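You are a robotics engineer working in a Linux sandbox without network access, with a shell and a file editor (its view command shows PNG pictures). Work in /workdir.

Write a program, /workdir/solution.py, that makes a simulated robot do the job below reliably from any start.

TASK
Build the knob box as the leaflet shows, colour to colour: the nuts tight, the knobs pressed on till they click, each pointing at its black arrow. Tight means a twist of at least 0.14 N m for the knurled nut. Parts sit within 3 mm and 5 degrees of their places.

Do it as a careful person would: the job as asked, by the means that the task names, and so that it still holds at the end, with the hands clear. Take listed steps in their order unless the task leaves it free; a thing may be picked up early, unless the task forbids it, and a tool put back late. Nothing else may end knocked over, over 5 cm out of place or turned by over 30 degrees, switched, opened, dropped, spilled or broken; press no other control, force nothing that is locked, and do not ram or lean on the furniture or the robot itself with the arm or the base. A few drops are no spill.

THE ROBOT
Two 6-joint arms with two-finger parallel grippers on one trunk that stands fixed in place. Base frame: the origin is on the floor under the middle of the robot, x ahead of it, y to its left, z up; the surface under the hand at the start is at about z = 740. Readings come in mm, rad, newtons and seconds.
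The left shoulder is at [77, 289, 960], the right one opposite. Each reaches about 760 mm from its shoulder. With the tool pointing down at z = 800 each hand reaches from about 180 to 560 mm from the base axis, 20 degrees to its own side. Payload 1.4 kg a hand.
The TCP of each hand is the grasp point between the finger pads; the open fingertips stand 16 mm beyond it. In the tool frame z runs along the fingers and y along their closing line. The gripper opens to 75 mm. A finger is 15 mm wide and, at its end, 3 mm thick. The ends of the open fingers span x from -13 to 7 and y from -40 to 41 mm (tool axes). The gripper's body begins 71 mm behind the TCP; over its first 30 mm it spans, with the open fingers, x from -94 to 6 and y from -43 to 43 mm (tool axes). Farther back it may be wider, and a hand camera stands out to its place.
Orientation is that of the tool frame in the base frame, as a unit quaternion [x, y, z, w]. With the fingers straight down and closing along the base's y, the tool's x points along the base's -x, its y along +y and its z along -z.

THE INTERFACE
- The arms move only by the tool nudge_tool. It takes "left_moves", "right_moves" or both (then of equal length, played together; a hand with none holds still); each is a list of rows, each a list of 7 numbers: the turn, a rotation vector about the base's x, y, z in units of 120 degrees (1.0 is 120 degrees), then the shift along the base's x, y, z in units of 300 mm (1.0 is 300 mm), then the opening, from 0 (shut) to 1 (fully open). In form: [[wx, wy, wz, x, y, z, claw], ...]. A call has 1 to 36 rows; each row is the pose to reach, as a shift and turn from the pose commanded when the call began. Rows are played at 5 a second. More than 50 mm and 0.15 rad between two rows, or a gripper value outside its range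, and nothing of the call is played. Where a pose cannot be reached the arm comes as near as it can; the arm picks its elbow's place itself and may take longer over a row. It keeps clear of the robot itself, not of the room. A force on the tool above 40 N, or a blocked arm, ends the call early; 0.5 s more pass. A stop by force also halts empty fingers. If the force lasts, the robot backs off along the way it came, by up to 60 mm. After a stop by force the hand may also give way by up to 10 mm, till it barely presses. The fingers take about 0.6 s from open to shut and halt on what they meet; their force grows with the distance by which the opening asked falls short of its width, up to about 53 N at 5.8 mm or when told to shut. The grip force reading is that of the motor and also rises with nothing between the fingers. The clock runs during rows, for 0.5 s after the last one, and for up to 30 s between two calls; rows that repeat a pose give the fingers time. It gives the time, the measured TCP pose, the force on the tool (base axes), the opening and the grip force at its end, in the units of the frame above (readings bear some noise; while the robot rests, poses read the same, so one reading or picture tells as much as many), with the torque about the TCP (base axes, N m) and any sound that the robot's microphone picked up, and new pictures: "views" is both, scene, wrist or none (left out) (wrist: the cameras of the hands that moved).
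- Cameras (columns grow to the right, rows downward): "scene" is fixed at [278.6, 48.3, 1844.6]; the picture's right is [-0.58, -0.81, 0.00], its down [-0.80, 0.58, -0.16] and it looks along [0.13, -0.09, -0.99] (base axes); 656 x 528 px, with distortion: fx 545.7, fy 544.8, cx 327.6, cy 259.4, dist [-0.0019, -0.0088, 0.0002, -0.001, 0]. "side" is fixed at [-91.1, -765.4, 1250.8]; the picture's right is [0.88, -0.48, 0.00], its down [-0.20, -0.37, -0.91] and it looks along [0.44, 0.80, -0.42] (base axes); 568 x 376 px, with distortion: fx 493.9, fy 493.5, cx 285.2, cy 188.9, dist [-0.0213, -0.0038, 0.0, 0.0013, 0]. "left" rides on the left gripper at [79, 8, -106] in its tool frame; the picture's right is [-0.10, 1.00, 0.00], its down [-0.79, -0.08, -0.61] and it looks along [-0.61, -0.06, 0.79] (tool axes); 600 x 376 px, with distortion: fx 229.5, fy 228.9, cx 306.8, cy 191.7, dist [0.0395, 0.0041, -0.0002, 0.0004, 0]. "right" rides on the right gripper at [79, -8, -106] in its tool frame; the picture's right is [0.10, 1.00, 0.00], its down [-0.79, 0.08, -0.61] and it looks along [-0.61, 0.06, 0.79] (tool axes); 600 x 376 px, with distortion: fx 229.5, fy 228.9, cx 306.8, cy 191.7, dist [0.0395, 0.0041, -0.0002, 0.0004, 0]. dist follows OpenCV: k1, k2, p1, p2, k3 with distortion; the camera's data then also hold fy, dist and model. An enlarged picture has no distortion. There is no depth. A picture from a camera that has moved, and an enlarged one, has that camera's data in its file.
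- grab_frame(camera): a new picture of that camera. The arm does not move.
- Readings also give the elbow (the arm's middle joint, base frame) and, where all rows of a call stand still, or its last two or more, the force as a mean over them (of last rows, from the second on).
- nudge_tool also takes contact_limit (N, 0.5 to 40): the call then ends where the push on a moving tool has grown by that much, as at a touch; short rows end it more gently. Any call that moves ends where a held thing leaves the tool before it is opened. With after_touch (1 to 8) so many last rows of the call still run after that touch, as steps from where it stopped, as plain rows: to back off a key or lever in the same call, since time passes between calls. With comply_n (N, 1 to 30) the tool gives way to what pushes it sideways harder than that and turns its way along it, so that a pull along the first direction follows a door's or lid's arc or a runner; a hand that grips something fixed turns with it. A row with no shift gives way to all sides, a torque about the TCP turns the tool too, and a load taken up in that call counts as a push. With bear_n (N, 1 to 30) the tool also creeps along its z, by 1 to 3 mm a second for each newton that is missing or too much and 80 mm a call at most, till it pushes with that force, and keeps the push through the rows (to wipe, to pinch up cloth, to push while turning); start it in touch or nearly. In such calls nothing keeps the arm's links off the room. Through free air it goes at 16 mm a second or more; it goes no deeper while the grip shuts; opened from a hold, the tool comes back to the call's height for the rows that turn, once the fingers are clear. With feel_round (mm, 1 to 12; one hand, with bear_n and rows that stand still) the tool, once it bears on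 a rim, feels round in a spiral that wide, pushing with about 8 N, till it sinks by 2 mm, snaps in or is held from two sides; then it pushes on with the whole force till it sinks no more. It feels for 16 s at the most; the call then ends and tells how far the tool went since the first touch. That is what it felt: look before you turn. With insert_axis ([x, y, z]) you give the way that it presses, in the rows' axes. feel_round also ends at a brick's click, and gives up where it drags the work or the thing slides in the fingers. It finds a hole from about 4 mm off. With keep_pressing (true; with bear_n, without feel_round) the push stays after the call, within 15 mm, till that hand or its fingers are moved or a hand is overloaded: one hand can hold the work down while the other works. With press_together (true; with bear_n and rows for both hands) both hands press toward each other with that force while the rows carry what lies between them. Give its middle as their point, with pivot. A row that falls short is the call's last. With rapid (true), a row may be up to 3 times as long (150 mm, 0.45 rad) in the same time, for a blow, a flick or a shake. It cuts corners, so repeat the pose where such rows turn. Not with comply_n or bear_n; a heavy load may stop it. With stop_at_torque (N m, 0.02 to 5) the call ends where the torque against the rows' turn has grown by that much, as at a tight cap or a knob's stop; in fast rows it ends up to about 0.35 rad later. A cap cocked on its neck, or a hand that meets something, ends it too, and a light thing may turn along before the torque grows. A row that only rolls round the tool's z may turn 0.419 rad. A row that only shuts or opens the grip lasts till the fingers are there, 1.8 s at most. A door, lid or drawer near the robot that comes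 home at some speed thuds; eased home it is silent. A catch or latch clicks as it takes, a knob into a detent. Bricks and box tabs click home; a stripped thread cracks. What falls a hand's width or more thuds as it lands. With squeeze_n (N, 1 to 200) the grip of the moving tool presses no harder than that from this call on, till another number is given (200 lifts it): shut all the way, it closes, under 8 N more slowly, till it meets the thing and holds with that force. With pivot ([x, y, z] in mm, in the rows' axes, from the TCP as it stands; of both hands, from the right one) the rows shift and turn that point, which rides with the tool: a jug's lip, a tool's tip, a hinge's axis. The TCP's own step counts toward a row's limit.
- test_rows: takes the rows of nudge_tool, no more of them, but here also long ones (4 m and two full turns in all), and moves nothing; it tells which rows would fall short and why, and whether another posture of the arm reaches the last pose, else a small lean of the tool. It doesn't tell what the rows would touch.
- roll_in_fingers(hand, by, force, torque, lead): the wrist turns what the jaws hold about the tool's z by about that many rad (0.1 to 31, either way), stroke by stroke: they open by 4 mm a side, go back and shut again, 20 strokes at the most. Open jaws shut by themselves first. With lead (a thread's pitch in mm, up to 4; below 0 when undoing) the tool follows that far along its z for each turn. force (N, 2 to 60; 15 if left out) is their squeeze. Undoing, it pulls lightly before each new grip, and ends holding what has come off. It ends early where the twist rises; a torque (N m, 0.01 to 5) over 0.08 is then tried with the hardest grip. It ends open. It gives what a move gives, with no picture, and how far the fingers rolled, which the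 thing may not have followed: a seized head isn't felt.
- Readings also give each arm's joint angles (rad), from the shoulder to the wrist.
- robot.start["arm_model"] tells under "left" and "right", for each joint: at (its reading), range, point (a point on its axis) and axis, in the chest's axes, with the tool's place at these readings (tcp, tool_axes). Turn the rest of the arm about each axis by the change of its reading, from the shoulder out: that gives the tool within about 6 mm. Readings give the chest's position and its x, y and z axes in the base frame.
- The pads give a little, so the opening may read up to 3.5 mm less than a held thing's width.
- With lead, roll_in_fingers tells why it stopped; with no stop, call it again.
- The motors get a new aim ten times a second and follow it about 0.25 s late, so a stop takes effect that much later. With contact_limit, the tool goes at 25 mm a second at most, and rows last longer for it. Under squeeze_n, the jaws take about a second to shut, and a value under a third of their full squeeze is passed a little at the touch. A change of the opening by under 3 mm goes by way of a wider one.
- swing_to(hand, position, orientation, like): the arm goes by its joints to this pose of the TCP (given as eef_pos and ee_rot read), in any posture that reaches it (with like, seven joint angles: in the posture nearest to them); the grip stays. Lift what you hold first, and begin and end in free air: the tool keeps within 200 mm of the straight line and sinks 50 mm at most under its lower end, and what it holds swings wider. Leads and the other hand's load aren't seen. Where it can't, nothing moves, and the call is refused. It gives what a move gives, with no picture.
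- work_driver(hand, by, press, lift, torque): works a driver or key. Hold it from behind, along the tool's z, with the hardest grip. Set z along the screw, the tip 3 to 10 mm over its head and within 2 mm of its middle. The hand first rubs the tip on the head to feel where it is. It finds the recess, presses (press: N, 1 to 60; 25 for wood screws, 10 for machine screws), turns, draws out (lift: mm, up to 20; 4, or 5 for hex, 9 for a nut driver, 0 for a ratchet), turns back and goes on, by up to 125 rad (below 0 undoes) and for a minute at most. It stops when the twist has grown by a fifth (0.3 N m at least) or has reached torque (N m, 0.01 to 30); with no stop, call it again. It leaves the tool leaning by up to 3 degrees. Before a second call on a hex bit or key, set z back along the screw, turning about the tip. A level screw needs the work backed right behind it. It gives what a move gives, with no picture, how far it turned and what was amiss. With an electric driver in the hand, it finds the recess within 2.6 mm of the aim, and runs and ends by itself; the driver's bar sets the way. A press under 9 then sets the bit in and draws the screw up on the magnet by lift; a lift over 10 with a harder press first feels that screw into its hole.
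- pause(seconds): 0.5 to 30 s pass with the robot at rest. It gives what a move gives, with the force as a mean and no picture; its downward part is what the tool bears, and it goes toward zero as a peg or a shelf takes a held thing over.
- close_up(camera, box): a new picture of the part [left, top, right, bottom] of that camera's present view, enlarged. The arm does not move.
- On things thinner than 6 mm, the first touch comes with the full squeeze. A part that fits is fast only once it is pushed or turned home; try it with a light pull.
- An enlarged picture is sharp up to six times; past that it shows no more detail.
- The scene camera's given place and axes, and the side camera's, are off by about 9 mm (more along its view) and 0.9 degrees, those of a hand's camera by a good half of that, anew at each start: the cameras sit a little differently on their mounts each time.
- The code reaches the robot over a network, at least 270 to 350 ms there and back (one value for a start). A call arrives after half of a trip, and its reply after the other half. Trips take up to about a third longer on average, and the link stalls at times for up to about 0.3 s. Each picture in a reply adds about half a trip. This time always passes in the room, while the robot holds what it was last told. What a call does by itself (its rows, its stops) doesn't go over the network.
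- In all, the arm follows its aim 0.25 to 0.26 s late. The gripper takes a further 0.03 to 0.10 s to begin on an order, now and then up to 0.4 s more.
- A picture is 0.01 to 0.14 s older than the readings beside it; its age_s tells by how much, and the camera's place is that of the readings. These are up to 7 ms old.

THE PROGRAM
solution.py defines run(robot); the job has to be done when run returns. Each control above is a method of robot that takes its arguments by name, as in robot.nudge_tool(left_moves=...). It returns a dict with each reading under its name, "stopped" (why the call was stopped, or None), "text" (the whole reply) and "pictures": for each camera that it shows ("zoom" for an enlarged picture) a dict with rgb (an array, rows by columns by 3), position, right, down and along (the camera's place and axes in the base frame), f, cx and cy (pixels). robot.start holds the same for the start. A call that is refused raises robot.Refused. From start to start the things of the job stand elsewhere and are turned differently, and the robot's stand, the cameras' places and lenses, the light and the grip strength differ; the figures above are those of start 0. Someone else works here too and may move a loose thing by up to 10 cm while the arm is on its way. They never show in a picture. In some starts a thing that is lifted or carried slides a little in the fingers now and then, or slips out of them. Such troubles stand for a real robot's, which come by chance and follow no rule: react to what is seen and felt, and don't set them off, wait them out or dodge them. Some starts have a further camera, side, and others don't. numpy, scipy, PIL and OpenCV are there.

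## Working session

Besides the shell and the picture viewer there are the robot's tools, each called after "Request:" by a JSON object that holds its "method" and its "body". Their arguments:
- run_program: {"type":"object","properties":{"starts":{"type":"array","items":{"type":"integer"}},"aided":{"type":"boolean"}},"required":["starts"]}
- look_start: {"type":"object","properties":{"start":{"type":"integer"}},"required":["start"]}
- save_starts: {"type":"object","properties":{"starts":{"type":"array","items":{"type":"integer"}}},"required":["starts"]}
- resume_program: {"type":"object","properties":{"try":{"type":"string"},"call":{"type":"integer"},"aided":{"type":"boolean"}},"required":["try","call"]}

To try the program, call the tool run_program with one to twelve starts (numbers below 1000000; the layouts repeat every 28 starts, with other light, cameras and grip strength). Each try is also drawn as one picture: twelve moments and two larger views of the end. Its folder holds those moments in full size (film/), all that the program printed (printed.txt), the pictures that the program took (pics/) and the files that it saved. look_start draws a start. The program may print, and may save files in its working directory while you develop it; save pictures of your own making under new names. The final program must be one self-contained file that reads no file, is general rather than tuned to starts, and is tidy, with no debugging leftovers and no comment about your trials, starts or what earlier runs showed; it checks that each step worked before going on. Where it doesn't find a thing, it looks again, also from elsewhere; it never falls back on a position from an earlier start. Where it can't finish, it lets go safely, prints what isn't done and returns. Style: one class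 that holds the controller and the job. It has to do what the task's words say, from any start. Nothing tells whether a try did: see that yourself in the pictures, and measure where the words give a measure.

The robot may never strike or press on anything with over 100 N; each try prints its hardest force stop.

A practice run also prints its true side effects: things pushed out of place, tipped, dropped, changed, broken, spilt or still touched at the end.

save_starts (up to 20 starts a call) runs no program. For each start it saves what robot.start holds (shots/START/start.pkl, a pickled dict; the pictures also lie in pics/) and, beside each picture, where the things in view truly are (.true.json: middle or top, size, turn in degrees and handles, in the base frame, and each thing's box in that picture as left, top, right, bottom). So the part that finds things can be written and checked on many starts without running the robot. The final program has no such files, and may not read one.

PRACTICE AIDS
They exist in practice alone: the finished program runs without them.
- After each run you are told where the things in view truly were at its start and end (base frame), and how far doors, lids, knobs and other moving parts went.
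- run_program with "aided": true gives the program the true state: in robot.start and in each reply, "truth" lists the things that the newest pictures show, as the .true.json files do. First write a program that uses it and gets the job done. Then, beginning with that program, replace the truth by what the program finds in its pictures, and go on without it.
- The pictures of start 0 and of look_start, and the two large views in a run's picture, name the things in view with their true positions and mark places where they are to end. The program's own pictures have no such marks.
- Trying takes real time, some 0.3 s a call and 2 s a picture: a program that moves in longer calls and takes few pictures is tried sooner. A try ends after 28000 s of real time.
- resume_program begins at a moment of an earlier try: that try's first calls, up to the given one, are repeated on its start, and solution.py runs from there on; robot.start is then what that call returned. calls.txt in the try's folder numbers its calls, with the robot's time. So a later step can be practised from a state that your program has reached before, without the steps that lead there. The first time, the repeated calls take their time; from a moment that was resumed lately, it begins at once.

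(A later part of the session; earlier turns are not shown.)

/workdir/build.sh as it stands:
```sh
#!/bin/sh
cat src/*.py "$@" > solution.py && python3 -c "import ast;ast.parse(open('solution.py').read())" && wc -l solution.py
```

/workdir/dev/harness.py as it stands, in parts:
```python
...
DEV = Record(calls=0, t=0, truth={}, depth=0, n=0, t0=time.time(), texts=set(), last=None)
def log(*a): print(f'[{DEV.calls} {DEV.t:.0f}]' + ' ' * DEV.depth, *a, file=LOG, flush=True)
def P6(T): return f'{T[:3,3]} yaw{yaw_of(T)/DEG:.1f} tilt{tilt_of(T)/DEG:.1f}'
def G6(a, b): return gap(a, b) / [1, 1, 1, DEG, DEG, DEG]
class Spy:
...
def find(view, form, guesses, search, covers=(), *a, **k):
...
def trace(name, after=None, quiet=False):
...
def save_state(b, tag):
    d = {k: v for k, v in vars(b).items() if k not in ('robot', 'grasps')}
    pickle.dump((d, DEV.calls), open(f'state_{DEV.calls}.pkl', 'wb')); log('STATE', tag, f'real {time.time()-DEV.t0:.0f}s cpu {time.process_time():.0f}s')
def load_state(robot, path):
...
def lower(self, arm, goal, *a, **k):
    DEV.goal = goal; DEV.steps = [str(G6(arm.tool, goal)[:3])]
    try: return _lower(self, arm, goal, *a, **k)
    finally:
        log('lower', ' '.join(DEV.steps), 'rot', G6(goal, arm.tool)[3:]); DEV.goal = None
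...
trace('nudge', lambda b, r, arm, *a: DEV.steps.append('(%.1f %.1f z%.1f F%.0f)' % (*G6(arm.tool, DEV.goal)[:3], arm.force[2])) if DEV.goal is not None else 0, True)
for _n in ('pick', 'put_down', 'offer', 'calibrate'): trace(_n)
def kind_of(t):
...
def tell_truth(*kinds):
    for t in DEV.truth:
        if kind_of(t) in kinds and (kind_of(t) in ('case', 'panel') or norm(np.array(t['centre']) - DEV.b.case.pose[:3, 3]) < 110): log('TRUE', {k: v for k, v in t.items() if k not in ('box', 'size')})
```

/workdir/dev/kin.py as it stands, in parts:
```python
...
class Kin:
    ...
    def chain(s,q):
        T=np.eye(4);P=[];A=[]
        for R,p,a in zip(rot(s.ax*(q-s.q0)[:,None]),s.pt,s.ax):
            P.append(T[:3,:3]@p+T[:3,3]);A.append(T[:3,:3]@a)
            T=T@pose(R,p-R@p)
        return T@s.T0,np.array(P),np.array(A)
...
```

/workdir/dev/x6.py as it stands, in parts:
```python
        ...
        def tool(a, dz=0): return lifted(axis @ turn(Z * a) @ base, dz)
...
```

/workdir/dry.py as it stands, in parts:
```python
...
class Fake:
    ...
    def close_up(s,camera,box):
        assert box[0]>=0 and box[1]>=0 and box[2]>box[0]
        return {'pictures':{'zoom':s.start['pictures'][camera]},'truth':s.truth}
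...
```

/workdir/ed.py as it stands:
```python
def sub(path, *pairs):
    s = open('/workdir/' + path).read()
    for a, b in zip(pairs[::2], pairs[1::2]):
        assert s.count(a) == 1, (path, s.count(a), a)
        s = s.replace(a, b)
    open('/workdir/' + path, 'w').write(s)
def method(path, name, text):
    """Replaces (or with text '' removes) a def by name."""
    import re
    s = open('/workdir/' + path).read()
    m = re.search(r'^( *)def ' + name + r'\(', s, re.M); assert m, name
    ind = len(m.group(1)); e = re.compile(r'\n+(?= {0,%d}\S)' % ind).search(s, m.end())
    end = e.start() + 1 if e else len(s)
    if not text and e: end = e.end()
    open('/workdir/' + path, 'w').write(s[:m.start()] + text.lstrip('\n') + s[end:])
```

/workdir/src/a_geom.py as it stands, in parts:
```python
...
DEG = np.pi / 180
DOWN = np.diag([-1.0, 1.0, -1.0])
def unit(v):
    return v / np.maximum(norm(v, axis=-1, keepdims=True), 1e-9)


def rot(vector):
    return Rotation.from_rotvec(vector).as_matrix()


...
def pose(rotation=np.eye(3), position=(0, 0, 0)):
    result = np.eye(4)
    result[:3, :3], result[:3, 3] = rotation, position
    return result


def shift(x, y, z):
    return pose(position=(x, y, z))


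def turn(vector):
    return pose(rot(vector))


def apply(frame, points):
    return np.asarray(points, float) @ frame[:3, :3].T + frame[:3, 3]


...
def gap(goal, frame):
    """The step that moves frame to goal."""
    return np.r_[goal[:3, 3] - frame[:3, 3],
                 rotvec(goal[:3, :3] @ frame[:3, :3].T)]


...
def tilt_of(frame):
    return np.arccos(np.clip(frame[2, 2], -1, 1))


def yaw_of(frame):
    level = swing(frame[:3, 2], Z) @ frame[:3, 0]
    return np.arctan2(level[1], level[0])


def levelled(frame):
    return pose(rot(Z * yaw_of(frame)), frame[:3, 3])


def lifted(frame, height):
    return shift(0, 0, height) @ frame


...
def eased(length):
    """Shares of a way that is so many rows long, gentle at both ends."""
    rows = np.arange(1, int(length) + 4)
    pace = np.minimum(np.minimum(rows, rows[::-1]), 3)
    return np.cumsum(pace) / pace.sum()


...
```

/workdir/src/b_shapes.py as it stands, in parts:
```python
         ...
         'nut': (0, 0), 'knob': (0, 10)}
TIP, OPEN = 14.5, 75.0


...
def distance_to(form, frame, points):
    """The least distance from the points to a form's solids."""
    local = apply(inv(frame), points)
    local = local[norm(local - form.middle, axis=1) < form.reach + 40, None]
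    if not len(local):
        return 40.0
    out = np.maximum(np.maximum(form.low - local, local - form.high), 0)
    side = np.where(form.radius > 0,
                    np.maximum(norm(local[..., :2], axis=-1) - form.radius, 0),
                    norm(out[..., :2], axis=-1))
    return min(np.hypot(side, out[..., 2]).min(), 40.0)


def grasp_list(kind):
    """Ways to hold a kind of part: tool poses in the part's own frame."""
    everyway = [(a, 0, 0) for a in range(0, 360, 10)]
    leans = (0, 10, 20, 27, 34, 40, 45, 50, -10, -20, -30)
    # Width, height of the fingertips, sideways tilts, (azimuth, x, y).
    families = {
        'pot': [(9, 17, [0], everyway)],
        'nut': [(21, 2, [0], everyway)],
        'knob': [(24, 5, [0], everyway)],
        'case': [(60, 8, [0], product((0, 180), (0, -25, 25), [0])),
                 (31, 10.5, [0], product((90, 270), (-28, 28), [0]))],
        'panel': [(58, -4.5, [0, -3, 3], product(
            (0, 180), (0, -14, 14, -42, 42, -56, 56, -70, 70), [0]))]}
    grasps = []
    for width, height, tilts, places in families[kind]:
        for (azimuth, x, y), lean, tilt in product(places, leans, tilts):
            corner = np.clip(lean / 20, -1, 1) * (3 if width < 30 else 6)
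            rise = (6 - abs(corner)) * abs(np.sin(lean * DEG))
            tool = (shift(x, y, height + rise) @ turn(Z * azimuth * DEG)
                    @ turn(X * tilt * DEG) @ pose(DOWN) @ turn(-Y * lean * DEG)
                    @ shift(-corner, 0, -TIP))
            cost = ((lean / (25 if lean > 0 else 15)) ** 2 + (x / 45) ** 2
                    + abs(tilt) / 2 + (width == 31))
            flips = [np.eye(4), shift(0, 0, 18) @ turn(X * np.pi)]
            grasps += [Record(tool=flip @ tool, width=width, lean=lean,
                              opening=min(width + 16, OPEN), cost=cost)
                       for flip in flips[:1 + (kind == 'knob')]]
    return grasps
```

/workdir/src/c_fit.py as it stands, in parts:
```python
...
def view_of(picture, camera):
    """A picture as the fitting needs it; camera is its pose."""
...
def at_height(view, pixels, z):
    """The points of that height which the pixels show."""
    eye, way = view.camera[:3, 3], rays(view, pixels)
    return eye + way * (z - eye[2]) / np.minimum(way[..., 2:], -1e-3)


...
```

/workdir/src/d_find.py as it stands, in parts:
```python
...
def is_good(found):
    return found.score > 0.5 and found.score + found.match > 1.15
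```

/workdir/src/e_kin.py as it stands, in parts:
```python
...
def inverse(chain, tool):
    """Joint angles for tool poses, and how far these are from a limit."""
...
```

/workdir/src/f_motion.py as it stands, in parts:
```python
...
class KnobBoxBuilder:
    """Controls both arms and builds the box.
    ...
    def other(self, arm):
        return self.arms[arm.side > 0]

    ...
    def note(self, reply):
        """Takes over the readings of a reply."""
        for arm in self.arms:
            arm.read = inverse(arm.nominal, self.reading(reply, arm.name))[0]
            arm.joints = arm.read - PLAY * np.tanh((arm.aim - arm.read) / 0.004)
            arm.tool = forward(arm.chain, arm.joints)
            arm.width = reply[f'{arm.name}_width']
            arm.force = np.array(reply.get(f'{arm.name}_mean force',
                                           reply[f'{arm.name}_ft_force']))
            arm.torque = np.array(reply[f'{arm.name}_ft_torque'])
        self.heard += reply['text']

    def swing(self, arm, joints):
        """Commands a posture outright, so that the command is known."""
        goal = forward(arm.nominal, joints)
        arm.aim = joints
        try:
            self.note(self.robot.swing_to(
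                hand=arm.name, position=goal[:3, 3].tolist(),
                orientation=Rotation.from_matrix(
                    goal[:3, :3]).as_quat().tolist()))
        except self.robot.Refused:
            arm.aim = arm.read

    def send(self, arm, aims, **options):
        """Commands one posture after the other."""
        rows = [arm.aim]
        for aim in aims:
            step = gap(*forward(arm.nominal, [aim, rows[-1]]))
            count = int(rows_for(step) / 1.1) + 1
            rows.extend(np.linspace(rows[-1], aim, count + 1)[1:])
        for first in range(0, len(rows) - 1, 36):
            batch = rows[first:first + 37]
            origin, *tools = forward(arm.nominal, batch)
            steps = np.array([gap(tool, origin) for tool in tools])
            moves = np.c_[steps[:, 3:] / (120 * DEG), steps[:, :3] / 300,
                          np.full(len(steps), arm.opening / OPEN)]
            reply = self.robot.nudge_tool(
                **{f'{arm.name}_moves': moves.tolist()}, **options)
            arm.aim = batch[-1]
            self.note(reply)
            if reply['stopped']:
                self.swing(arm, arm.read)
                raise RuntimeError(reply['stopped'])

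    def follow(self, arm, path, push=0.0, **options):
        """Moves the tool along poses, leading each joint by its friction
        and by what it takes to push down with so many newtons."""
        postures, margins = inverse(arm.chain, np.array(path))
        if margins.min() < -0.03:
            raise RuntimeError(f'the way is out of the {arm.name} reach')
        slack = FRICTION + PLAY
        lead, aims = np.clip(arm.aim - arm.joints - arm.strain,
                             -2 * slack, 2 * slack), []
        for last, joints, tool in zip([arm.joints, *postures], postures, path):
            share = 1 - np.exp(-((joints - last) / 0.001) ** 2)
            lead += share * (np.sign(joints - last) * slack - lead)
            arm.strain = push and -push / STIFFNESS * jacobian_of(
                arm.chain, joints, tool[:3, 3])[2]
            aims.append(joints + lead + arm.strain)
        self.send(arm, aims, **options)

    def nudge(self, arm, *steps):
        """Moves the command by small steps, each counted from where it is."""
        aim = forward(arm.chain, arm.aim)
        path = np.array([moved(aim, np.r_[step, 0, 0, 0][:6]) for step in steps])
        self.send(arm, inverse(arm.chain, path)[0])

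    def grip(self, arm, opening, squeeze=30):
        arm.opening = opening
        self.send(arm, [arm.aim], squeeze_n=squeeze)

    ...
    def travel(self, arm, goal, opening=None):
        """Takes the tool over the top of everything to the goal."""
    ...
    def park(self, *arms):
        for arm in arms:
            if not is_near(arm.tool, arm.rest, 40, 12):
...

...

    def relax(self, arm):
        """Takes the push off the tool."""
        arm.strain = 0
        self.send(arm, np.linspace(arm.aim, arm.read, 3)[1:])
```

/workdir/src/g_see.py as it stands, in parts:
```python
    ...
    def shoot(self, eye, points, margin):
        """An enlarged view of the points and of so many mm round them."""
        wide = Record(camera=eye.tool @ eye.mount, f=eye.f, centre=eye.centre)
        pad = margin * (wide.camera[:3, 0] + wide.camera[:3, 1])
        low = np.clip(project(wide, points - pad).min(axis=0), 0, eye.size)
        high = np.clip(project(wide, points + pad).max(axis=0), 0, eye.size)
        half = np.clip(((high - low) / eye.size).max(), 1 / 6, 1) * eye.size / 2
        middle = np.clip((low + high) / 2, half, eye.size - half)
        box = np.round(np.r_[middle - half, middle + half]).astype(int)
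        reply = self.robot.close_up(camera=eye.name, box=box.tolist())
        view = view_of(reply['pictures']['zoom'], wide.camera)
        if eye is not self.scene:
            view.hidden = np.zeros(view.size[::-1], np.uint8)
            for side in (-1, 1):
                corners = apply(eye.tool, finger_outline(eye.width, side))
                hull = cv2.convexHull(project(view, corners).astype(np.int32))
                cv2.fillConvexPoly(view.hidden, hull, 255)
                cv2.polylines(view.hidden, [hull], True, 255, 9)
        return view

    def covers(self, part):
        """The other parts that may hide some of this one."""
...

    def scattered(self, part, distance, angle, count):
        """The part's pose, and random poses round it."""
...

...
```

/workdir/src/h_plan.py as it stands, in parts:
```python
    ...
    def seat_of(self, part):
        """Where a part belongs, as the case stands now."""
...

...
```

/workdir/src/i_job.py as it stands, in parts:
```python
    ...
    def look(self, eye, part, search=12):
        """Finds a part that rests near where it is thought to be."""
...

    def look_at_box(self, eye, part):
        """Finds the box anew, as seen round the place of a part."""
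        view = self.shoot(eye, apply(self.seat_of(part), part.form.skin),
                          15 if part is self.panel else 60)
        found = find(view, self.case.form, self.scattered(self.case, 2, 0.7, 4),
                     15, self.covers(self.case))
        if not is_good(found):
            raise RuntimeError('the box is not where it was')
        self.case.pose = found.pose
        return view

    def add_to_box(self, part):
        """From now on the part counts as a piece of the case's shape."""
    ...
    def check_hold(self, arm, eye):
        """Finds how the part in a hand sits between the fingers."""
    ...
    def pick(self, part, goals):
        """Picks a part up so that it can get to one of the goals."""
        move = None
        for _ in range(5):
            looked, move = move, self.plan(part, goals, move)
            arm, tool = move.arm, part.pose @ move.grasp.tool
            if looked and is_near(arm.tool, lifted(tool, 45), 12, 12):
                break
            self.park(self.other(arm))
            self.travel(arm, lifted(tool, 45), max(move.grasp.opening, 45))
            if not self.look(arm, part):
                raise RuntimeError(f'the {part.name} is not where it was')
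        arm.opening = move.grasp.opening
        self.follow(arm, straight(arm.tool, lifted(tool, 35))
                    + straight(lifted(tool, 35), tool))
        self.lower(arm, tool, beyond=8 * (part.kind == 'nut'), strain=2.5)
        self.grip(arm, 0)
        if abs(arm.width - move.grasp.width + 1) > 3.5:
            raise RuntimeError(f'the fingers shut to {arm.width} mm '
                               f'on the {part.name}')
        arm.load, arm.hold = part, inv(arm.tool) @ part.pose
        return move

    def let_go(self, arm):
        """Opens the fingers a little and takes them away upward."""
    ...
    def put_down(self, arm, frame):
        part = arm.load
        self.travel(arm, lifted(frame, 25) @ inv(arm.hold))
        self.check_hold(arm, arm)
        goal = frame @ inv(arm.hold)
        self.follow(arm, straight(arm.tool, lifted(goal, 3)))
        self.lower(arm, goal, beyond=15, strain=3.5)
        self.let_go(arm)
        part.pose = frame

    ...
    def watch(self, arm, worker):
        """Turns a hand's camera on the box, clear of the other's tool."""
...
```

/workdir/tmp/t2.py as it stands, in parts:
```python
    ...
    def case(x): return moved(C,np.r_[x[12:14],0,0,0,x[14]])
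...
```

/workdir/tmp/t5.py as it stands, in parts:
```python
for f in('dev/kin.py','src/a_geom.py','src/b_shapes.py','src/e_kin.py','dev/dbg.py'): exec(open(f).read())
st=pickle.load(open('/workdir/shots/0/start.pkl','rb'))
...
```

```bash
cd /workdir && python3 - <<'EOF'
from ed import *
sub('src/b_shapes.py', '''    side = np.where(form.radius > 0,
                    np.maximum(norm(local[..., :2], axis=-1) - form.radius, 0),
''', '''    radial = norm(local[..., :2] - form.centres, axis=-1) - form.radius
    side = np.where(form.radius > 0, np.maximum(radial, 0),
''', '''TIP, OPEN = 14.5, 75.0
''', '''# Heights over its place at which each kind first meets the box, and down to
# which the hand can simply lower it.
ENTRIES = {'pot': (7, 0), 'panel': (26, 5), 'nut': (23, 7), 'knob': (14, 1)}
TIP, OPEN = 14.5, 75.0
HARDEST = 200
# The twist (N m) that has to be read on a nut: the 0.14 that are asked for,
# with the wrist's friction and the reading's noise on top.
TIGHT = 0.3
''', '''        'panel': [(58, -4.5, [0, -3, 3], product(
            (0, 180), (0, -14, 14, -42, 42, -56, 56, -70, 70), [0]))]}''', '''        'panel': [(58, -4.5, [0, -3, 3], product(
            (0, 180), (0, -14, 14, -42, 42, -56, 56, -70, 70), [0])),
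            (58, 0.4, [0], product((0, 180), (0, -14, 14), [0]))]}''',
"+ abs(tilt) / 2 + (width == 31))", "+ abs(tilt) / 2 + (width == 31) + 5 * (height == 0.4))")
sub('src/f_motion.py', '''        """Commands one posture after the other."""''', '''        """Commands one posture after the other. Tells whether the stop on
        torque, if one is asked for, ended it."""''',
'''                raise RuntimeError(reply['stopped'])
''', '''                if 'torque grew' in reply['stopped']:
                    return True
                raise RuntimeError(reply['stopped'])
        return False
''', "        self.send(arm, aims, **options)\n", "        return self.send(arm, aims, **options)\n",
"        arm.aim = joints\n", "        arm.aim, arm.strain = joints, 0\n",
'''    def relax(self, arm):''', '''    def wiggle(self, arm, goal, radius):
        """Rubs the load in circles round its place, with a light push."""
        centre = lifted(goal, arm.tool[2, 3] - goal[2, 3])
        radii = radius * np.r_[np.linspace(0.4, 1, 24), np.linspace(1, 0, 9)]
        self.follow(arm, [shift(*rot(Z * row * np.pi / 6)[0] * r) @ centre
                          for row, r in enumerate(radii)], push=4)
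        self.relax(arm)

    def relax(self, arm):''')
sub('src/g_see.py', "        view = view_of(reply['pictures']['zoom'], wide.camera)\n", "        self.heard += reply['text']\n        view = view_of(reply['pictures']['zoom'], wide.camera)\n")
method('src/i_job.py', 'look_at_box', '''
    def look_at_box(self, eye, part):
        """Finds the box anew, as seen round the place of a part."""
        view = self.shoot(eye, apply(self.seat_of(part), part.form.skin),
                          15 if part is self.panel else 60)
        found = find(view, self.case.form, self.scattered(self.case, 2, 0.7, 6),
                     15, self.covers(self.case))
        if not is_good(found) or tilt_of(found.pose) > 6 * DEG:
            raise RuntimeError('the box is not where it was')
        self.case.pose = (levelled(found.pose @ shift(*part.seat))
                          @ shift(*-part.seat))
''')
method('src/i_job.py', 'offer', '''
    def bring(self, part, goals):
        """Picks a part up, on stages if need be, till it can reach a goal."""
        for _ in range(5):
            move = self.pick(part, goals)
            if move.final:
                return move
            self.put_down(move.arm, move.goal)
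        raise RuntimeError(f'the {part.name} cannot be turned as it has to be')
''')
sub('src/i_job.py', "        arm.load, arm.hold = part, inv(arm.tool) @ part.pose\n", "        arm.load, arm.hold = part, inv(arm.tool) @ part.pose\n        arm.origin = arm.tool\n",
"            if not self.look(arm, part):", "            if not self.look(arm, part, 25):")
open('src/j_build.py','w').write('''
    # ----------------------------------------------------------- building

    def fit_in(self, part):
        """Puts a part in its place; a nut only onto the start of its thread."""
        spins = range(0, 360, 60 if part.kind == 'nut' else 360)
        move = self.bring(part, [self.seat_of(part) @ turn(Z * spin * DEG)
                                 for spin in spins])
        arm, eye, (entry, rest) = move.arm, move.arm, ENTRIES[part.kind]
        place = inv(self.case.pose) @ move.goal
        above = lifted(move.goal, entry + 22) @ inv(arm.hold)
        if part is self.panel:
            eye = self.other(arm)
            self.watch(eye, above)
            self.look_at_box(eye, part)
        self.travel(arm, above)
        self.check_hold(arm, eye)
        if part is not self.panel:
            self.look_at_box(eye, part)
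        goal = self.case.pose @ place @ inv(arm.hold)
        self.heard = ''
        for radius in (5, 8, 11, 0):
            if self.lower(arm, goal, entry, beyond=6) < rest + 3.5 or not radius:
                break
            self.wiggle(arm, goal, radius)
        if arm.tool[2, 3] - goal[2, 3] > rest + 7:
            raise RuntimeError(f'the {part.name} does not go down')
        if part.kind == 'knob':
            self.press(arm)
        self.let_go(arm)
        self.check_seat(eye, part, 6 * (part.kind == 'nut'))
        if part.kind != 'nut':
            self.add_to_box(part)

    def press(self, arm):
        """Presses the knob in the hand on till it clicks."""
        self.grip(arm, 0, HARDEST)
        for push in (10, 20, 30):
            self.follow(arm, [arm.tool] * 5, push)
            if 'snap' in self.heard or 'click' in self.heard:
                return
        raise RuntimeError(f'the {arm.load.name} did not click')

    def check_seat(self, eye, part, height=0):
        """Makes sure that a part sits in its place, or so much over it."""
        part.pose = lifted(self.seat_of(part), height)
        if part is not self.panel:
            self.look_at_box(eye, part)
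        part.pose = seat = lifted(self.seat_of(part), height)
        if not self.look(eye, part):
            raise RuntimeError(f'the {part.name} is not seen in its place')
        middle = shift(*part.form.middle)
        miss = gap(part.pose @ middle, seat @ middle)
        sight = unit(seat[:3, 3] - (eye.tool @ eye.mount)[:3, 3])
        if (norm(np.cross(miss[:3], sight)) > 2.5 or norm(miss[3:5]) > 5 * DEG
                or abs(miss[5]) > 5 * DEG and part.kind != 'nut'):
            raise RuntimeError(f'the {part.name} sits askew')

    def wrench(self, nut, angle, height):
        """The tool's pose round a nut, its tips so high over the panel."""
        return (self.seat_of(nut) @ pose(rot(Z * angle) @ DOWN, Z * height)
                @ shift(1, 0, -TIP))

    def sweep_for(self, nut):
        """The arm that can turn a nut farthest, from and to which angle."""
        sweeps = []
        for arm in self.arms:
            x, y, _ = apply(inv(self.seat_of(nut)), arm.chain.foot)
            angles = np.arctan2(-y, -x) + np.arange(120, -121, -5) * DEG
            tools = np.array([self.wrench(nut, a, 20) for a in angles])
            free = inverse(arm.chain, tools)[1] > 0.12
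            runs = np.split(angles, np.flatnonzero(~free))
            sweeps.append((arm, max(runs, key=len)[1:], np.hypot(x, y)))
        arm, angles, _ = max(sweeps, key=lambda s: len(s[1]) - s[2] / 20)
        if len(angles) < 12:
            raise RuntimeError(f'no hand can turn the {nut.name}')
        return arm, angles[0], angles[-1]

    def twist(self, arm, nut, start, end, height, **options):
        shares = eased(abs(end - start) / 0.13)
        return self.follow(arm, [self.wrench(nut, start + share * (end - start),
                                             height) for share in shares],
                           **options)

    def tighten(self, nut):
        """Screws a nut down, stroke by stroke. It is tight once a fresh grip
        meets the full twist straight away."""
        arm, first, last = self.sweep_for(nut)
        self.park(self.other(arm))
        self.travel(arm, self.wrench(nut, first, 40), 32)
        self.look_at_box(arm, nut)
        touch = self.lower(arm, self.wrench(nut, first, 0), 5, 8, strain=4)
        if abs(touch) > 6:
            raise RuntimeError(f'the fingers do not get round the {nut.name}')
        level, angle, careful = arm.tool[2, 3] + 3.3, first, 0
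        for _ in range(int(60 / (first - last)) + 4):
            height = level - self.wrench(nut, angle, 0)[2, 3]
            self.settle(arm, self.wrench(nut, angle, height))
            self.grip(arm, 0, HARDEST)
            if abs(arm.width - 19.5) > 2.5:
                raise RuntimeError(f'the fingers missed the {nut.name}')
            gripped, tight = angle, False
            while angle > last + 3 * DEG and not tight:
                if careful:
                    self.twist(arm, nut, angle, angle - 5 * DEG, height, push=2)
                    careful, angle = careful - 1, angle - 5 * DEG
                elif self.twist(arm, nut, angle, last, height, push=3,
                                stop_at_torque=TIGHT):
                    turned = inv(self.wrench(nut, (first + last) / 2, 0))
                    angle = (first + last) / 2 + yaw_of(arm.tool @ turned)
                    careful = 6
                else:
                    angle = last
                tight = arm.torque[2] > TIGHT
            self.relax(arm)
            self.grip(arm, 30)
            if tight and gripped - angle < 11 * DEG:
                self.let_go(arm)
                self.check_seat(arm, nut)
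                return self.add_to_box(nut)
            careful = 6 if tight else careful
            if angle < last + 30 * DEG:
                self.twist(arm, nut, angle, first, height + 1)
                self.look_at_box(arm, nut)
                angle = first
        raise RuntimeError(f'the {nut.name} does not get tight')

    def settle(self, arm, goal):
        """Edges the tool to within about a millimetre of the goal."""
        for _ in range(5):
            miss = gap(goal, arm.tool)[:3]
            if abs(miss[2]) < 1 and norm(miss[:2]) < 2:
                return
            self.nudge(arm, 0.9 * miss)
''')
sub('dev/harness.py', "for _n in ('pick', 'put_down', 'offer', 'calibrate'): trace(_n)", """for _n in ('pick', 'put_down', 'fit_in', 'calibrate', 'tighten', 'press', 'wiggle'): trace(_n)
trace('twist', lambda b, r, arm, nut, a0, a1, h, **k: log('twist %.0f %.0f' % (a0 / DEG, a1 / DEG), r, G6(arm.tool, b.wrench(nut, a1, 0))[:3], 'h %.1f' % h, arm.width, 'F', arm.force, 'T', arm.torque[2]), True)
trace('settle', lambda b, r, arm, goal: log('settle', G6(arm.tool, goal)), True)
_check_seat = KnobBoxBuilder.check_seat
def check_seat(self, eye, part, *a):
    try: _check_seat(self, eye, part, *a)
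    finally: log('SEAT', part.name, G6(part.pose, self.seat_of(part))); tell_truth(part.kind)
KnobBoxBuilder.check_seat = check_seat""")
EOF
cat > dev/x8.py <<'EOF'
def run(robot):
    b = load_state(robot, '/workdir/runs/012_start3/state_175.pkl')
    try:
        for p in b.nuts[1:3]:
            b.fit_in(p); b.tighten(p); save_state(b, p.name)
        for p in b.knobs[1:3]:
            if tilt_of(p.pose) > .1: log(P6(p.pose))
            b.fit_in(p); save_state(b, p.name)
    except Exception: log(traceback.format_exc())
EOF
./build.sh dev/harness.py dev/x8.py
```

```text
1575 solution.py
```

Request:
{"method": "resume_program", "body": {"try": "012_start3", "call": 175, "aided": true}}

```text
start 3: the program ran to its end; ended at 1063 s after 333 calls; force stops 0; side effects: none; picture: runs/021_start3/film.png
truly, at the start (base frame, mm): knob box case middle [342.0, -25.0, 752.0], turned -90.0 degrees; red potentiometer middle [642.0, 73.0, 769.0], turned -60.0 degrees; yellow potentiometer middle [593.0, 223.0, 769.0], turned -163.0 degrees; green potentiometer middle [391.0, 209.0, 765.0], turned 110.0 degrees; blue potentiometer middle [602.0, 280.0, 769.0], turned 44.0 degrees; front panel middle [543.0, -35.0, 758.0], turned -90.0 degrees; knurled nut middle [450.0, 208.0, 753.0], turned 33.0 degrees; red knob middle [524.0, -288.0, 758.0], turned -121.0 degrees; knurled nut middle [526.0, 294.0, 753.0], turned 37.0 degrees; yellow knob middle [313.0, -181.0, 749.0], turned -134.0 degrees; knurled nut middle [466.0, -325.0, 753.0], turned 87.0 degrees; green knob middle [394.0, -214.0, 753.0], turned 95.0 degrees; knurled nut middle [519.0, -352.0, 753.0], turned 59.0 degrees; blue knob middle [503.0, -197.0, 758.0], turned -110.0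 degrees; knob project board middle [555.0, -35.0, 748.0], turned -90.0 degrees
truly, at the end (base frame, mm): knob box case middle [342.0, -25.0, 752.0], turned -90.0 degrees; red potentiometer middle [340.0, 59.0, 768.0], turned -90.0 degrees; yellow potentiometer middle [340.0, 3.0, 768.0], turned -92.0 degrees; green potentiometer middle [341.0, -53.0, 768.0], turned -92.0 degrees; blue potentiometer middle [340.0, -109.0, 768.0], turned -90.0 degrees; front panel middle [341.0, -25.0, 765.0], turned -90.0 degrees; knurled nut middle [345.0, 2.0, 770.0], turned -7.0 degrees; red knob middle [524.0, -288.0, 758.0], turned -121.0 degrees; knurled nut middle [526.0, 294.0, 753.0], turned 37.0 degrees; yellow knob middle [345.0, 2.0, 784.0], turned -90.0 degrees; knurled nut middle [345.0, -54.0, 770.0], turned 112.0 degrees; green knob middle [345.0, -54.0, 784.0], turned -89.0 degrees; knurled nut middle [519.0, -352.0, 753.0], turned 59.0 degrees; blue knob middle [503.0, -197.0, 758.0], turned -110.0 degrees; knob project board middle [555.0, -35.0, 748.0], turned -90.0 degrees
```

```bash
cd /workdir && ./lg 021 200 | grep -v ' grip \| travel \| plan \| settle \| case s0' | sed 's/\.0\b//g'
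```

```text
[175 351] resumed at t 351.4
[175 351] fit_in yellow nut
[175 351] pick yellow nut 
[178 360] find 0178_001 yellow nut s0.73 m1.02 n154 d [-3.4 1.5 -3.9 -0.4 0.5 1.9] [435.8 216.7 745.] yaw35.8 tilt0.7 0.1s
[181 366] lower [1.7 2.9 0.4] (1 1.3 z-0.5 F4) (1 1 z-0.8 F5) rot [0.2 0.1 -0.3]
[184 371] find 0184_002 yellow nut s0.65 m0.85 n110 d [0.3 3.1 1.1 -0.6 0.2 1.2] [333.8 9.9 807.8] yaw32.2 tilt1.8 0.1s
[198 387] lower [-1.7 3.9 40.5] (-3.5 4.9 z33.1 F0) (-1.9 0.6 z28.7 F-0) (-1 -0.5 z28.6 F0) (-1 -0.3 z24.3 F0) (0.6 -0.8 z22.4 F0) (1.3 -1 z21.1 F1) (1.2 -0.9 z19.7 F1) (0.5 -0.3 z12.7 F0) (-0.9
[203 391] find 0203_005 yellow nut s0.64 m0.85 n130 d [0.1 0.3 -0.5 -0.6 0. 0.8] [336.8 8.3 773.4] yaw-88.2 tilt0.6 0.1s
[203 391] SEAT yellow nut [0.1 0.3 5.5 -0.6 0. 0.8]
[203 391] TRUE {'name': 'knurled nut', 'centre': [345, 3, 776], 'yaw': 26, 'tilt': 0, 'foot_top_z': [772, 780]}
[203 391] tighten yellow nut
[215 410] lower [0.8 1.8 40.4] (0.6 0.3 z34.1 F1) (0.2 -0.6 z25.9 F1) (1.1 0.6 z19 F1) (-0 -0 z14.9 F2) (0.6 0.3 z10.4 F1) (1.3 0.3 z8.5 F1) (0 0.4 z6.4 F1) (-0.4 -0.1 z3.7 F2) (-1 0.1 z0.9 
[222 424] twist 157 -73 False [-1.1 -0.8 5.1] h 3.8 19.5 F [0.4 -2.2 3.3] T 0.05
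[225 434] twist -73 157 False [0.6 2.2 3.1] h 4.8 30.3 F [2.3 -1.3 -1.3] T -0.01
[229 444] twist 157 -73 False [-1.5 -0.2 2.1] h 2.9 19.8 F [0.9 -1.4 3.2] T 0.06
[232 455] twist -73 157 False [0.5 2.5 1.4] h 3.9 29.7 F [0.4 0.5 -0.2] T -0.02
[236 465] twist 157 -73 False [-0.9 -0.1 3.] h 3.7 19.5 F [1.3 -2.8 2.8] T 0.04
[239 475] twist -73 157 False [0.4 3.6 3.3] h 4.7 30.6 F [2. -1.1 -0.4] T -0.04
[243 486] twist 157 -73 False [0.3 -0.3 2.1] h 3 19.5 F [0.6 -0.1 2.9] T 0.05
[246 496] twist -73 157 False [-0.3 1.9 1.7] h 4 29.7 F [2.1 -2. -0.5] T -0.03
[250 507] twist 157 -73 False [-1.1 -1. 1.7] h 2.5 19.8 F [1.8 -1.9 3.1] T 0.03
[253 517] twist -73 157 False [-0.1 2.3 1.8] h 3.5 29.7 F [1.8 -0.6 -0.9] T -0.03
[257 528] twist 157 -73 False [-0.5 -1.2 2.] h 2.8 19.2 F [2.3 -3.3 2.3] T 0.07
[260 538] twist -73 157 False [0.4 0.9 2.1] h 3.8 30.3 F [2. -0.6 -1.1] T 0
[263 548] twist 157 -73 False [-1.1 -0.8 2.4] h 3.1 19.8 F [2.1 -2.9 3.1] T 0
[266 558] twist -73 157 False [0.6 1.9 2.] h 4.1 29.7 F [-0.7 0.7 -0.4] T -0.03
[270 568] twist 157 -73 False [0. -1.2 4.3] h 3.4 19.5 F [1.4 -2.6 2.3] T 0.03
[273 578] twist -73 157 False [1.1 2.7 2.8] h 4.4 29.7 F [2.3 -0.9 0.] T -0.02
[277 589] twist 157 -73 False [0.1 -0.6 1.9] h 2.8 19.2 F [0.1 -0.2 2.4] T 0.07
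[280 599] twist -73 157 False [0.6 2.8 1.8] h 3.8 30.3 F [2.3 -2.2 -1.7] T -0.04
[288 615] NOTE nudge_tool ['stopped in row 20 (left hand): the torque grew by the amount asked; the commanded pose is now the measured one']
[289 616] twist 157 -73 True [-2.1 1.7 4.6] h 2.6 19.8 F [0.6 -0.1 1.2] T 0
[290 618] twist 27 22 False [0.1 0.8 4.4] h 2.6 19.8 F [1.5 -3.1 3.2] T 0.44
[297 626] twist 22 17 False [1. -0.9 3.5] h 2.6 19.8 F [1.7 -3. 2.4] T 0.48
[304 633] find 0304_017 yellow nut s0.73 m0.85 n100 d [0.9 -0.7 -0.4 -2. -0. 1.3] [336.3 5.8 767.7] yaw-88.2 tilt2 0.1s
[304 633] SEAT yellow nut [0.9 -0.7 -0.4 -2. -0. 1.3]
[304 633] TRUE {'name': 'knurled nut', 'centre': [345, 2, 770], 'yaw': -8, 'tilt': 0, 'foot_top_z': [766, 774]}
[304 633] STATE yellow nut real 583s cpu 11s
[304 633] fit_in green nut
[304 633] pick green nut 
[307 643] find 0307_018 green nut s0.73 m1.00 n156 d [-1.6 -0.3 -0.6 -0.7 -0.8 -0.] [462.3 -317.8 748.3] yaw87.9 tilt1.1 0.1s
[311 649] lower [0.1 -0.7 2.7] (-1.1 -0.3 z-1.3 F3) (-0.9 -0.1 z-1.4 F3) (-0.8 -0.1 z-1.7 F4) rot [0.2 0.1 -0.3]
[314 655] find 0314_019 green nut s0.70 m0.88 n109 d [0.5 -1.1 0.5 -0.4 0.4 0.9] [334. -49. 813.6] yaw151.4 tilt0.8 0.1s
[316 658] lower [-2.7 -2.7 46.3] (-1.6 -1.4 z45.4 F-0) rot [-0.6 -0.5 -0.4]
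[316 658] wiggle right 5
[323 672] lower [-2.1 -3.8 35.4] (-2 -1.9 z35 F-0) (-1.1 -1.6 z32.3 F-0) (-0.2 -1.8 z28.9 F0) (3.4 -0.3 z26.4 F1) (4.3 3.1 z25.5 F0) rot [-0.7 0.5 0.1]
[323 672] wiggle right 8
[327 683] lower [-0.7 -1.8 18.1] (-1 -1 z17.5 F0) (0.6 -1.8 z17.3 F1) rot [-0.1 0.1 0.]
[327 683] wiggle right 11
[331 694] lower [0.6 -1.6 6.9] (0.8 -1.9 z6.6 F1) (-0.1 -0.9 z6.6 F2) rot [-0. -0.3 -0.2]
[336 698] find 0336_022 green nut s0.67 m0.88 n130 d [-0.4 -0.5 0.1 0.2 0.4 -0.9] [336.6 -47.5 773.6] yaw-89.3 tilt0.4 0.1s
[336 698] SEAT green nut [-0.4 -0.5 6.1 0.2 0.4 -0.9]
[336 698] TRUE {'name': 'knurled nut', 'centre': [345, 3, 770], 'yaw': -6, 'tilt': 0, 'foot_top_z': [766, 774]}
[336 698] TRUE {'name': 'knurled nut', 'centre': [345, -54, 776], 'yaw': 149, 'tilt': 0, 'foot_top_z': [772, 780]}
[336 698] tighten green nut
[349 719] lower [-1. -1.2 41.9] (-0.2 1 z33.2 F-0) (-1.8 0.3 z25.4 F1) (-2.7 -1.4 z17.2 F0) (1 0.4 z14.7 F0) (1.1 1.9 z12.3 F1) (-0.2 1.2 z8.9 F2) (0.5 0.5 z6.7 F1) (0.5 0.1 z3.2 F1) (1 0.2 z0.6
[356 733] twist 246 16 False [0. -1.4 0.6] h 3.5 19.5 F [4.4 1. 0.] T 0.16
[359 743] twist 16 246 False [-1.2 2.3 5.6] h 4.5 29.4 F [1.6 2.4 -1.6] T -0.02
[365 756] twist 246 16 False [0.3 -1.2 2.5] h 3 19.8 F [0.2 0.4 2.9] T 0.07
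[368 766] twist 16 246 False [-1.9 -0.3 4.4] h 4 29.7 F [-1.3 -0.3 -0.4] T 0
[375 781] twist 246 16 False [-0.6 0.2 3.2] h 3.4 19.5 F [2.4 2.3 2.8] T 0.05
[378 791] twist 16 246 False [-1.7 2. 4.6] h 4.4 30.3 F [0.6 2.1 -0.6] T 0.01
[382 802] twist 246 16 False [0.1 -0.4 2.3] h 3.1 19.8 F [-0.3 0.3 2.7] T 0.05
[385 812] twist 16 246 False [-0.5 -0.2 4.6] h 4.1 29.7 F [-0.3 1.8 -0.9] T -0.04
[391 825] twist 246 16 False [-2. 1.9 2.7] h 3.1 19.5 F [2.6 1.3 3.2] T 0.02
[394 836] twist 16 246 False [-1.8 1.2 4.1] h 4.1 29.7 F [0.9 2.8 -0.5] T -0.02
[397 846] twist 246 16 False [-1. -1.3 1.8] h 2.8 19.2 F [1.3 0.1 1.8] T 0.06
[400 856] twist 16 246 False [-2.4 1.6 4.1] h 3.8 30.3 F [0.2 -0.7 0.4] T -0.04
[407 870] twist 246 16 False [-0.9 -0.1 2.6] h 3.5 19.8 F [1.8 0.3 3.5] T 0.05
[410 880] twist 16 246 False [-1.2 0.6 3.4] h 4.5 29.7 F [1.9 3.2 -1.7] T -0.01
[414 892] twist 246 16 False [-1. -0.7 1.3] h 2.8 19.5 F [1.2 1.3 2.] T 0.04
[417 902] twist 16 246 False [-2.9 1.1 4.6] h 3.8 30.3 F [-0.3 0.4 0.3] T 0.01
[425 917] twist 246 16 False [-1.1 0.2 3.8] h 3.3 19.5 F [2.4 2. 1.9] T 0.03
[428 928] twist 16 246 False [-1.9 1. 4.2] h 4.3 29.4 F [-0.6 -0.3 0.3] T 0
[435 942] NOTE nudge_tool ['stopped in row 22 (right hand): the torque grew by the amount asked; the commanded pose is now the measured one']
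[436 943] twist 246 16 True [-2.5 -1.6 4.2] h 3.7 19.2 F [0.5 0.2 -0.2] T 0
[437 944] twist 100 95 False [-1.7 -0.5 4.1] h 3.7 19.2 F [-1.1 0.2 0.9] T 0.42
[445 954] twist 95 90 False [-0.7 -0.4 2.] h 3.7 19.5 F [0.7 1.1 1.2] T 0.5
[452 960] find 0452_034 green nut s0.70 m0.86 n124 d [0.1 0. 0.3 0.3 -0.3 -1.2] [337.4 -47.8 767.2] yaw-90.2 tilt0.4 0.1s
[452 960] SEAT green nut [0.1 0. 0.3 0.3 -0.3 -1.2]
[452 960] TRUE {'name': 'knurled nut', 'centre': [345, 2, 770], 'yaw': -7, 'tilt': 0, 'foot_top_z': [766, 774]}
[452 960] TRUE {'name': 'knurled nut', 'centre': [345, -54, 770], 'yaw': 112, 'tilt': 0, 'foot_top_z': [766, 774]}
[452 960] STATE green nut real 1107s cpu 26s
[452 960] fit_in yellow knob
[452 960] pick yellow knob 
[454 966] find 0454_035 yellow knob s0.80 m1.15 n202 d [-2.4 -0.3 2.4 0.3 -1.8 -1.1] [306.1 -176.4 742.3] yaw-134.2 tilt1.8 0.1s
[455 969] lower [-1.5 0.5 -0.2] rot [0.2 0.1 0.2]
[458 974] find 0458_036 yellow knob s0.76 m0.94 n140 d [-0.1 -0.1 -2. -2.2 -0.1 1.3] [333. 8.2 810.4] yaw-87.7 tilt2.4 0.1s
[467 985] lower [-2.6 0.4 33.7] (-0.3 4.8 z31.3 F0) (-1.6 1.5 z25.1 F1) (-0.6 -1.5 z18.9 F0) (1 0 z17.9 F-0) (2 0.9 z16.8 F1) (0.6 0.4 z15.4 F0) (0.2 -0.1 z12.4 F3) (0.1 0 z12.3 F5) rot [-0. -
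[467 985] wiggle right 5
[471 996] lower [1.5 -1. 12.9] (0.6 -0.1 z12.7 F1) (0.4 0.1 z12.6 F3) rot [-0.4 -0.1 -0.1]
[471 996] wiggle right 8
[475 1006] NOTE nudge_tool ['heard: snap']
[476 1008] lower [2. 0.3 2.2] (2.1 -0.4 z0.7 F1) (1.4 0.7 z0 F-0) (0.8 1.3 z-0.3 F2) rot [-0.2 0.6 -0.2]
[476 1008] press right
[483 1015] find 0483_039 yellow knob s0.77 m1.07 n202 d [-0.4 -0.6 1.3 0.2 0.7 0.5] [335.4 9.3 778.5] yaw-88 tilt0.8 0.1s
[483 1015] SEAT yellow knob [-0.4 -0.6 1.3 0.2 0.7 0.5]
[483 1015] TRUE {'name': 'yellow knob', 'centre': [345, 2, 784], 'yaw': -89, 'tilt': 0, 'foot_top_z': [775, 793]}
[483 1015] STATE yellow knob real 1213s cpu 29s
[483 1015] [392.8 -207.4 745.7] yaw95.6 tilt25.2
[483 1015] fit_in green knob
[483 1015] pick green knob 
[485 1022] find 0485_040 green knob s0.81 m1.05 n202 d [-1.9 -0.2 2. -0.7 -0.2 -0.4] [390.9 -207.6 747.7] yaw95.4 tilt25.4 0.1s
[486 1025] lower [-1.1 -0.9 -0.3] rot [-0.2 -0.5 -0.]
[489 1034] find 0489_041 green knob s0.81 m0.92 n140 d [3. -1.4 -1. -1.8 -1.2 5.1] [339.1 -48.3 811.2] yaw-83.7 tilt2 0.1s
[497 1043] lower [1.7 -0.5 34.9] (-1.7 1.6 z30.7 F-0) (-0.4 2.1 z25.9 F-1) (0.7 3.7 z23.1 F2) (0.4 0.8 z20.4 F0) (0.2 -0.1 z18.5 F1) (-0.7 -0.9 z14.8 F1) (-0.3 -0.4 z13.9 F3) rot [-0. -0.1 0.1]
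[497 1043] wiggle right 5
[501 1054] lower [0.5 -0.6 4.4] (1.4 -1.2 z4.2 F1) (0.8 0 z3.6 F0) rot [-0.3 0.2 -0.]
[501 1054] press right
[503 1057] NOTE nudge_tool ['heard: snap']
[508 1061] find 0508_044 green knob s0.75 m1.03 n202 d [1.1 -1.4 2.7 0.1 -0.3 -0.1] [338. -47.1 778.9] yaw-89.1 tilt0.3 0.1s
[508 1061] SEAT green knob [1.1 -1.4 2.7 0.1 -0.3 -0.1]
[508 1061] TRUE {'name': 'yellow knob', 'centre': [345, 2, 784], 'yaw': -90, 'tilt': 0, 'foot_top_z': [775, 793]}
[508 1061] TRUE {'name': 'green knob', 'centre': [345, -54, 784], 'yaw': -89, 'tilt': 0, 'foot_top_z': [775, 793]}
[508 1061] STATE green knob real 1300s cpu 32s
```

```bash
cd /workdir && python3 - <<'EOF'
from ed import *
method('src/f_motion.py', 'lower', '''
    def lower(self, arm, goal, entry=0.0, beyond=0.0):
        """Steps down to the goal, steering sideways by the readings.

        The steps are short from a little over the height `entry` on. The
        tool goes up to `beyond` mm past the goal, and stops once it is held
        up. Gives the tool's height over the goal.
        """
        level, held = arm.tool[2, 3], False
        while not held and arm.tool[2, 3] - level < 18:
            miss, before = gap(goal, arm.tool), arm.tool[2, 3]
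            if miss[2] > beyond - 1.5:
                break
            step = np.clip(miss * (0.7, 0.7, 0, 0.4, 0.4, 0.6), -4, 4)
            step[2] = -np.clip((-miss[2] - entry) / 3.5, 3, 8)
            level += step[2]
            self.nudge(arm, step)
            held = arm.force[2] > (3.5 if before - arm.tool[2, 3] < 1 else 7)
        return arm.tool[2, 3] - goal[2, 3]
''')
sub('src/i_job.py', ", strain=2.5)", ")", ", strain=3.5)", ")")
sub('src/j_build.py', ", strain=4)", ")")
EOF
cat > dev/x9.py <<'EOF'
def run(robot):
    b = DEV.b = KnobBoxBuilder(Spy(robot))
    for arm in b.arms: b.swing(arm, inverse(arm.chain, arm.rest)[0])
    r = b.robot.grab_frame(camera='scene'); pic = r['pictures']['scene']
    out = dict(start=robot.start, truth=r['truth'], tiles=[])
    eye = b.scene; W, H = eye.size
    wide = Record(camera=eye.mount, f=eye.f, centre=eye.centre)
    out['whole'] = b.robot.close_up(camera='scene', box=[0, 0, int(W), int(H)])['pictures']['zoom']
    for i, j in product(range(5), range(5)):
        box = [int(i * W / 5), int(j * H / 5), int(np.ceil((i + 1) * W / 5)), int(np.ceil((j + 1) * H / 5))]
        P = at_height(wide, np.array(list(product(np.linspace(box[0], box[2], 7), np.linspace(box[1], box[3], 7)))), 750)
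        if ((P[:, 0] > 150) & (P[:, 0] < 820) & (np.abs(P[:, 1] - 50) < 620)).any():
            z = dict(b.robot.close_up(camera='scene', box=box)['pictures']['zoom'])
            z['rgb'] = cv2.imencode('.png', z['rgb'])[1]; out['tiles'].append((box, z))
    pickle.dump(out, open('tiles.pkl', 'wb'))
EOF
./build.sh dev/harness.py dev/x9.py; df -h /workdir | tail -1
```

```text
1582 solution.py
/dev/vda        252G  2.1G   80G   3% /
```

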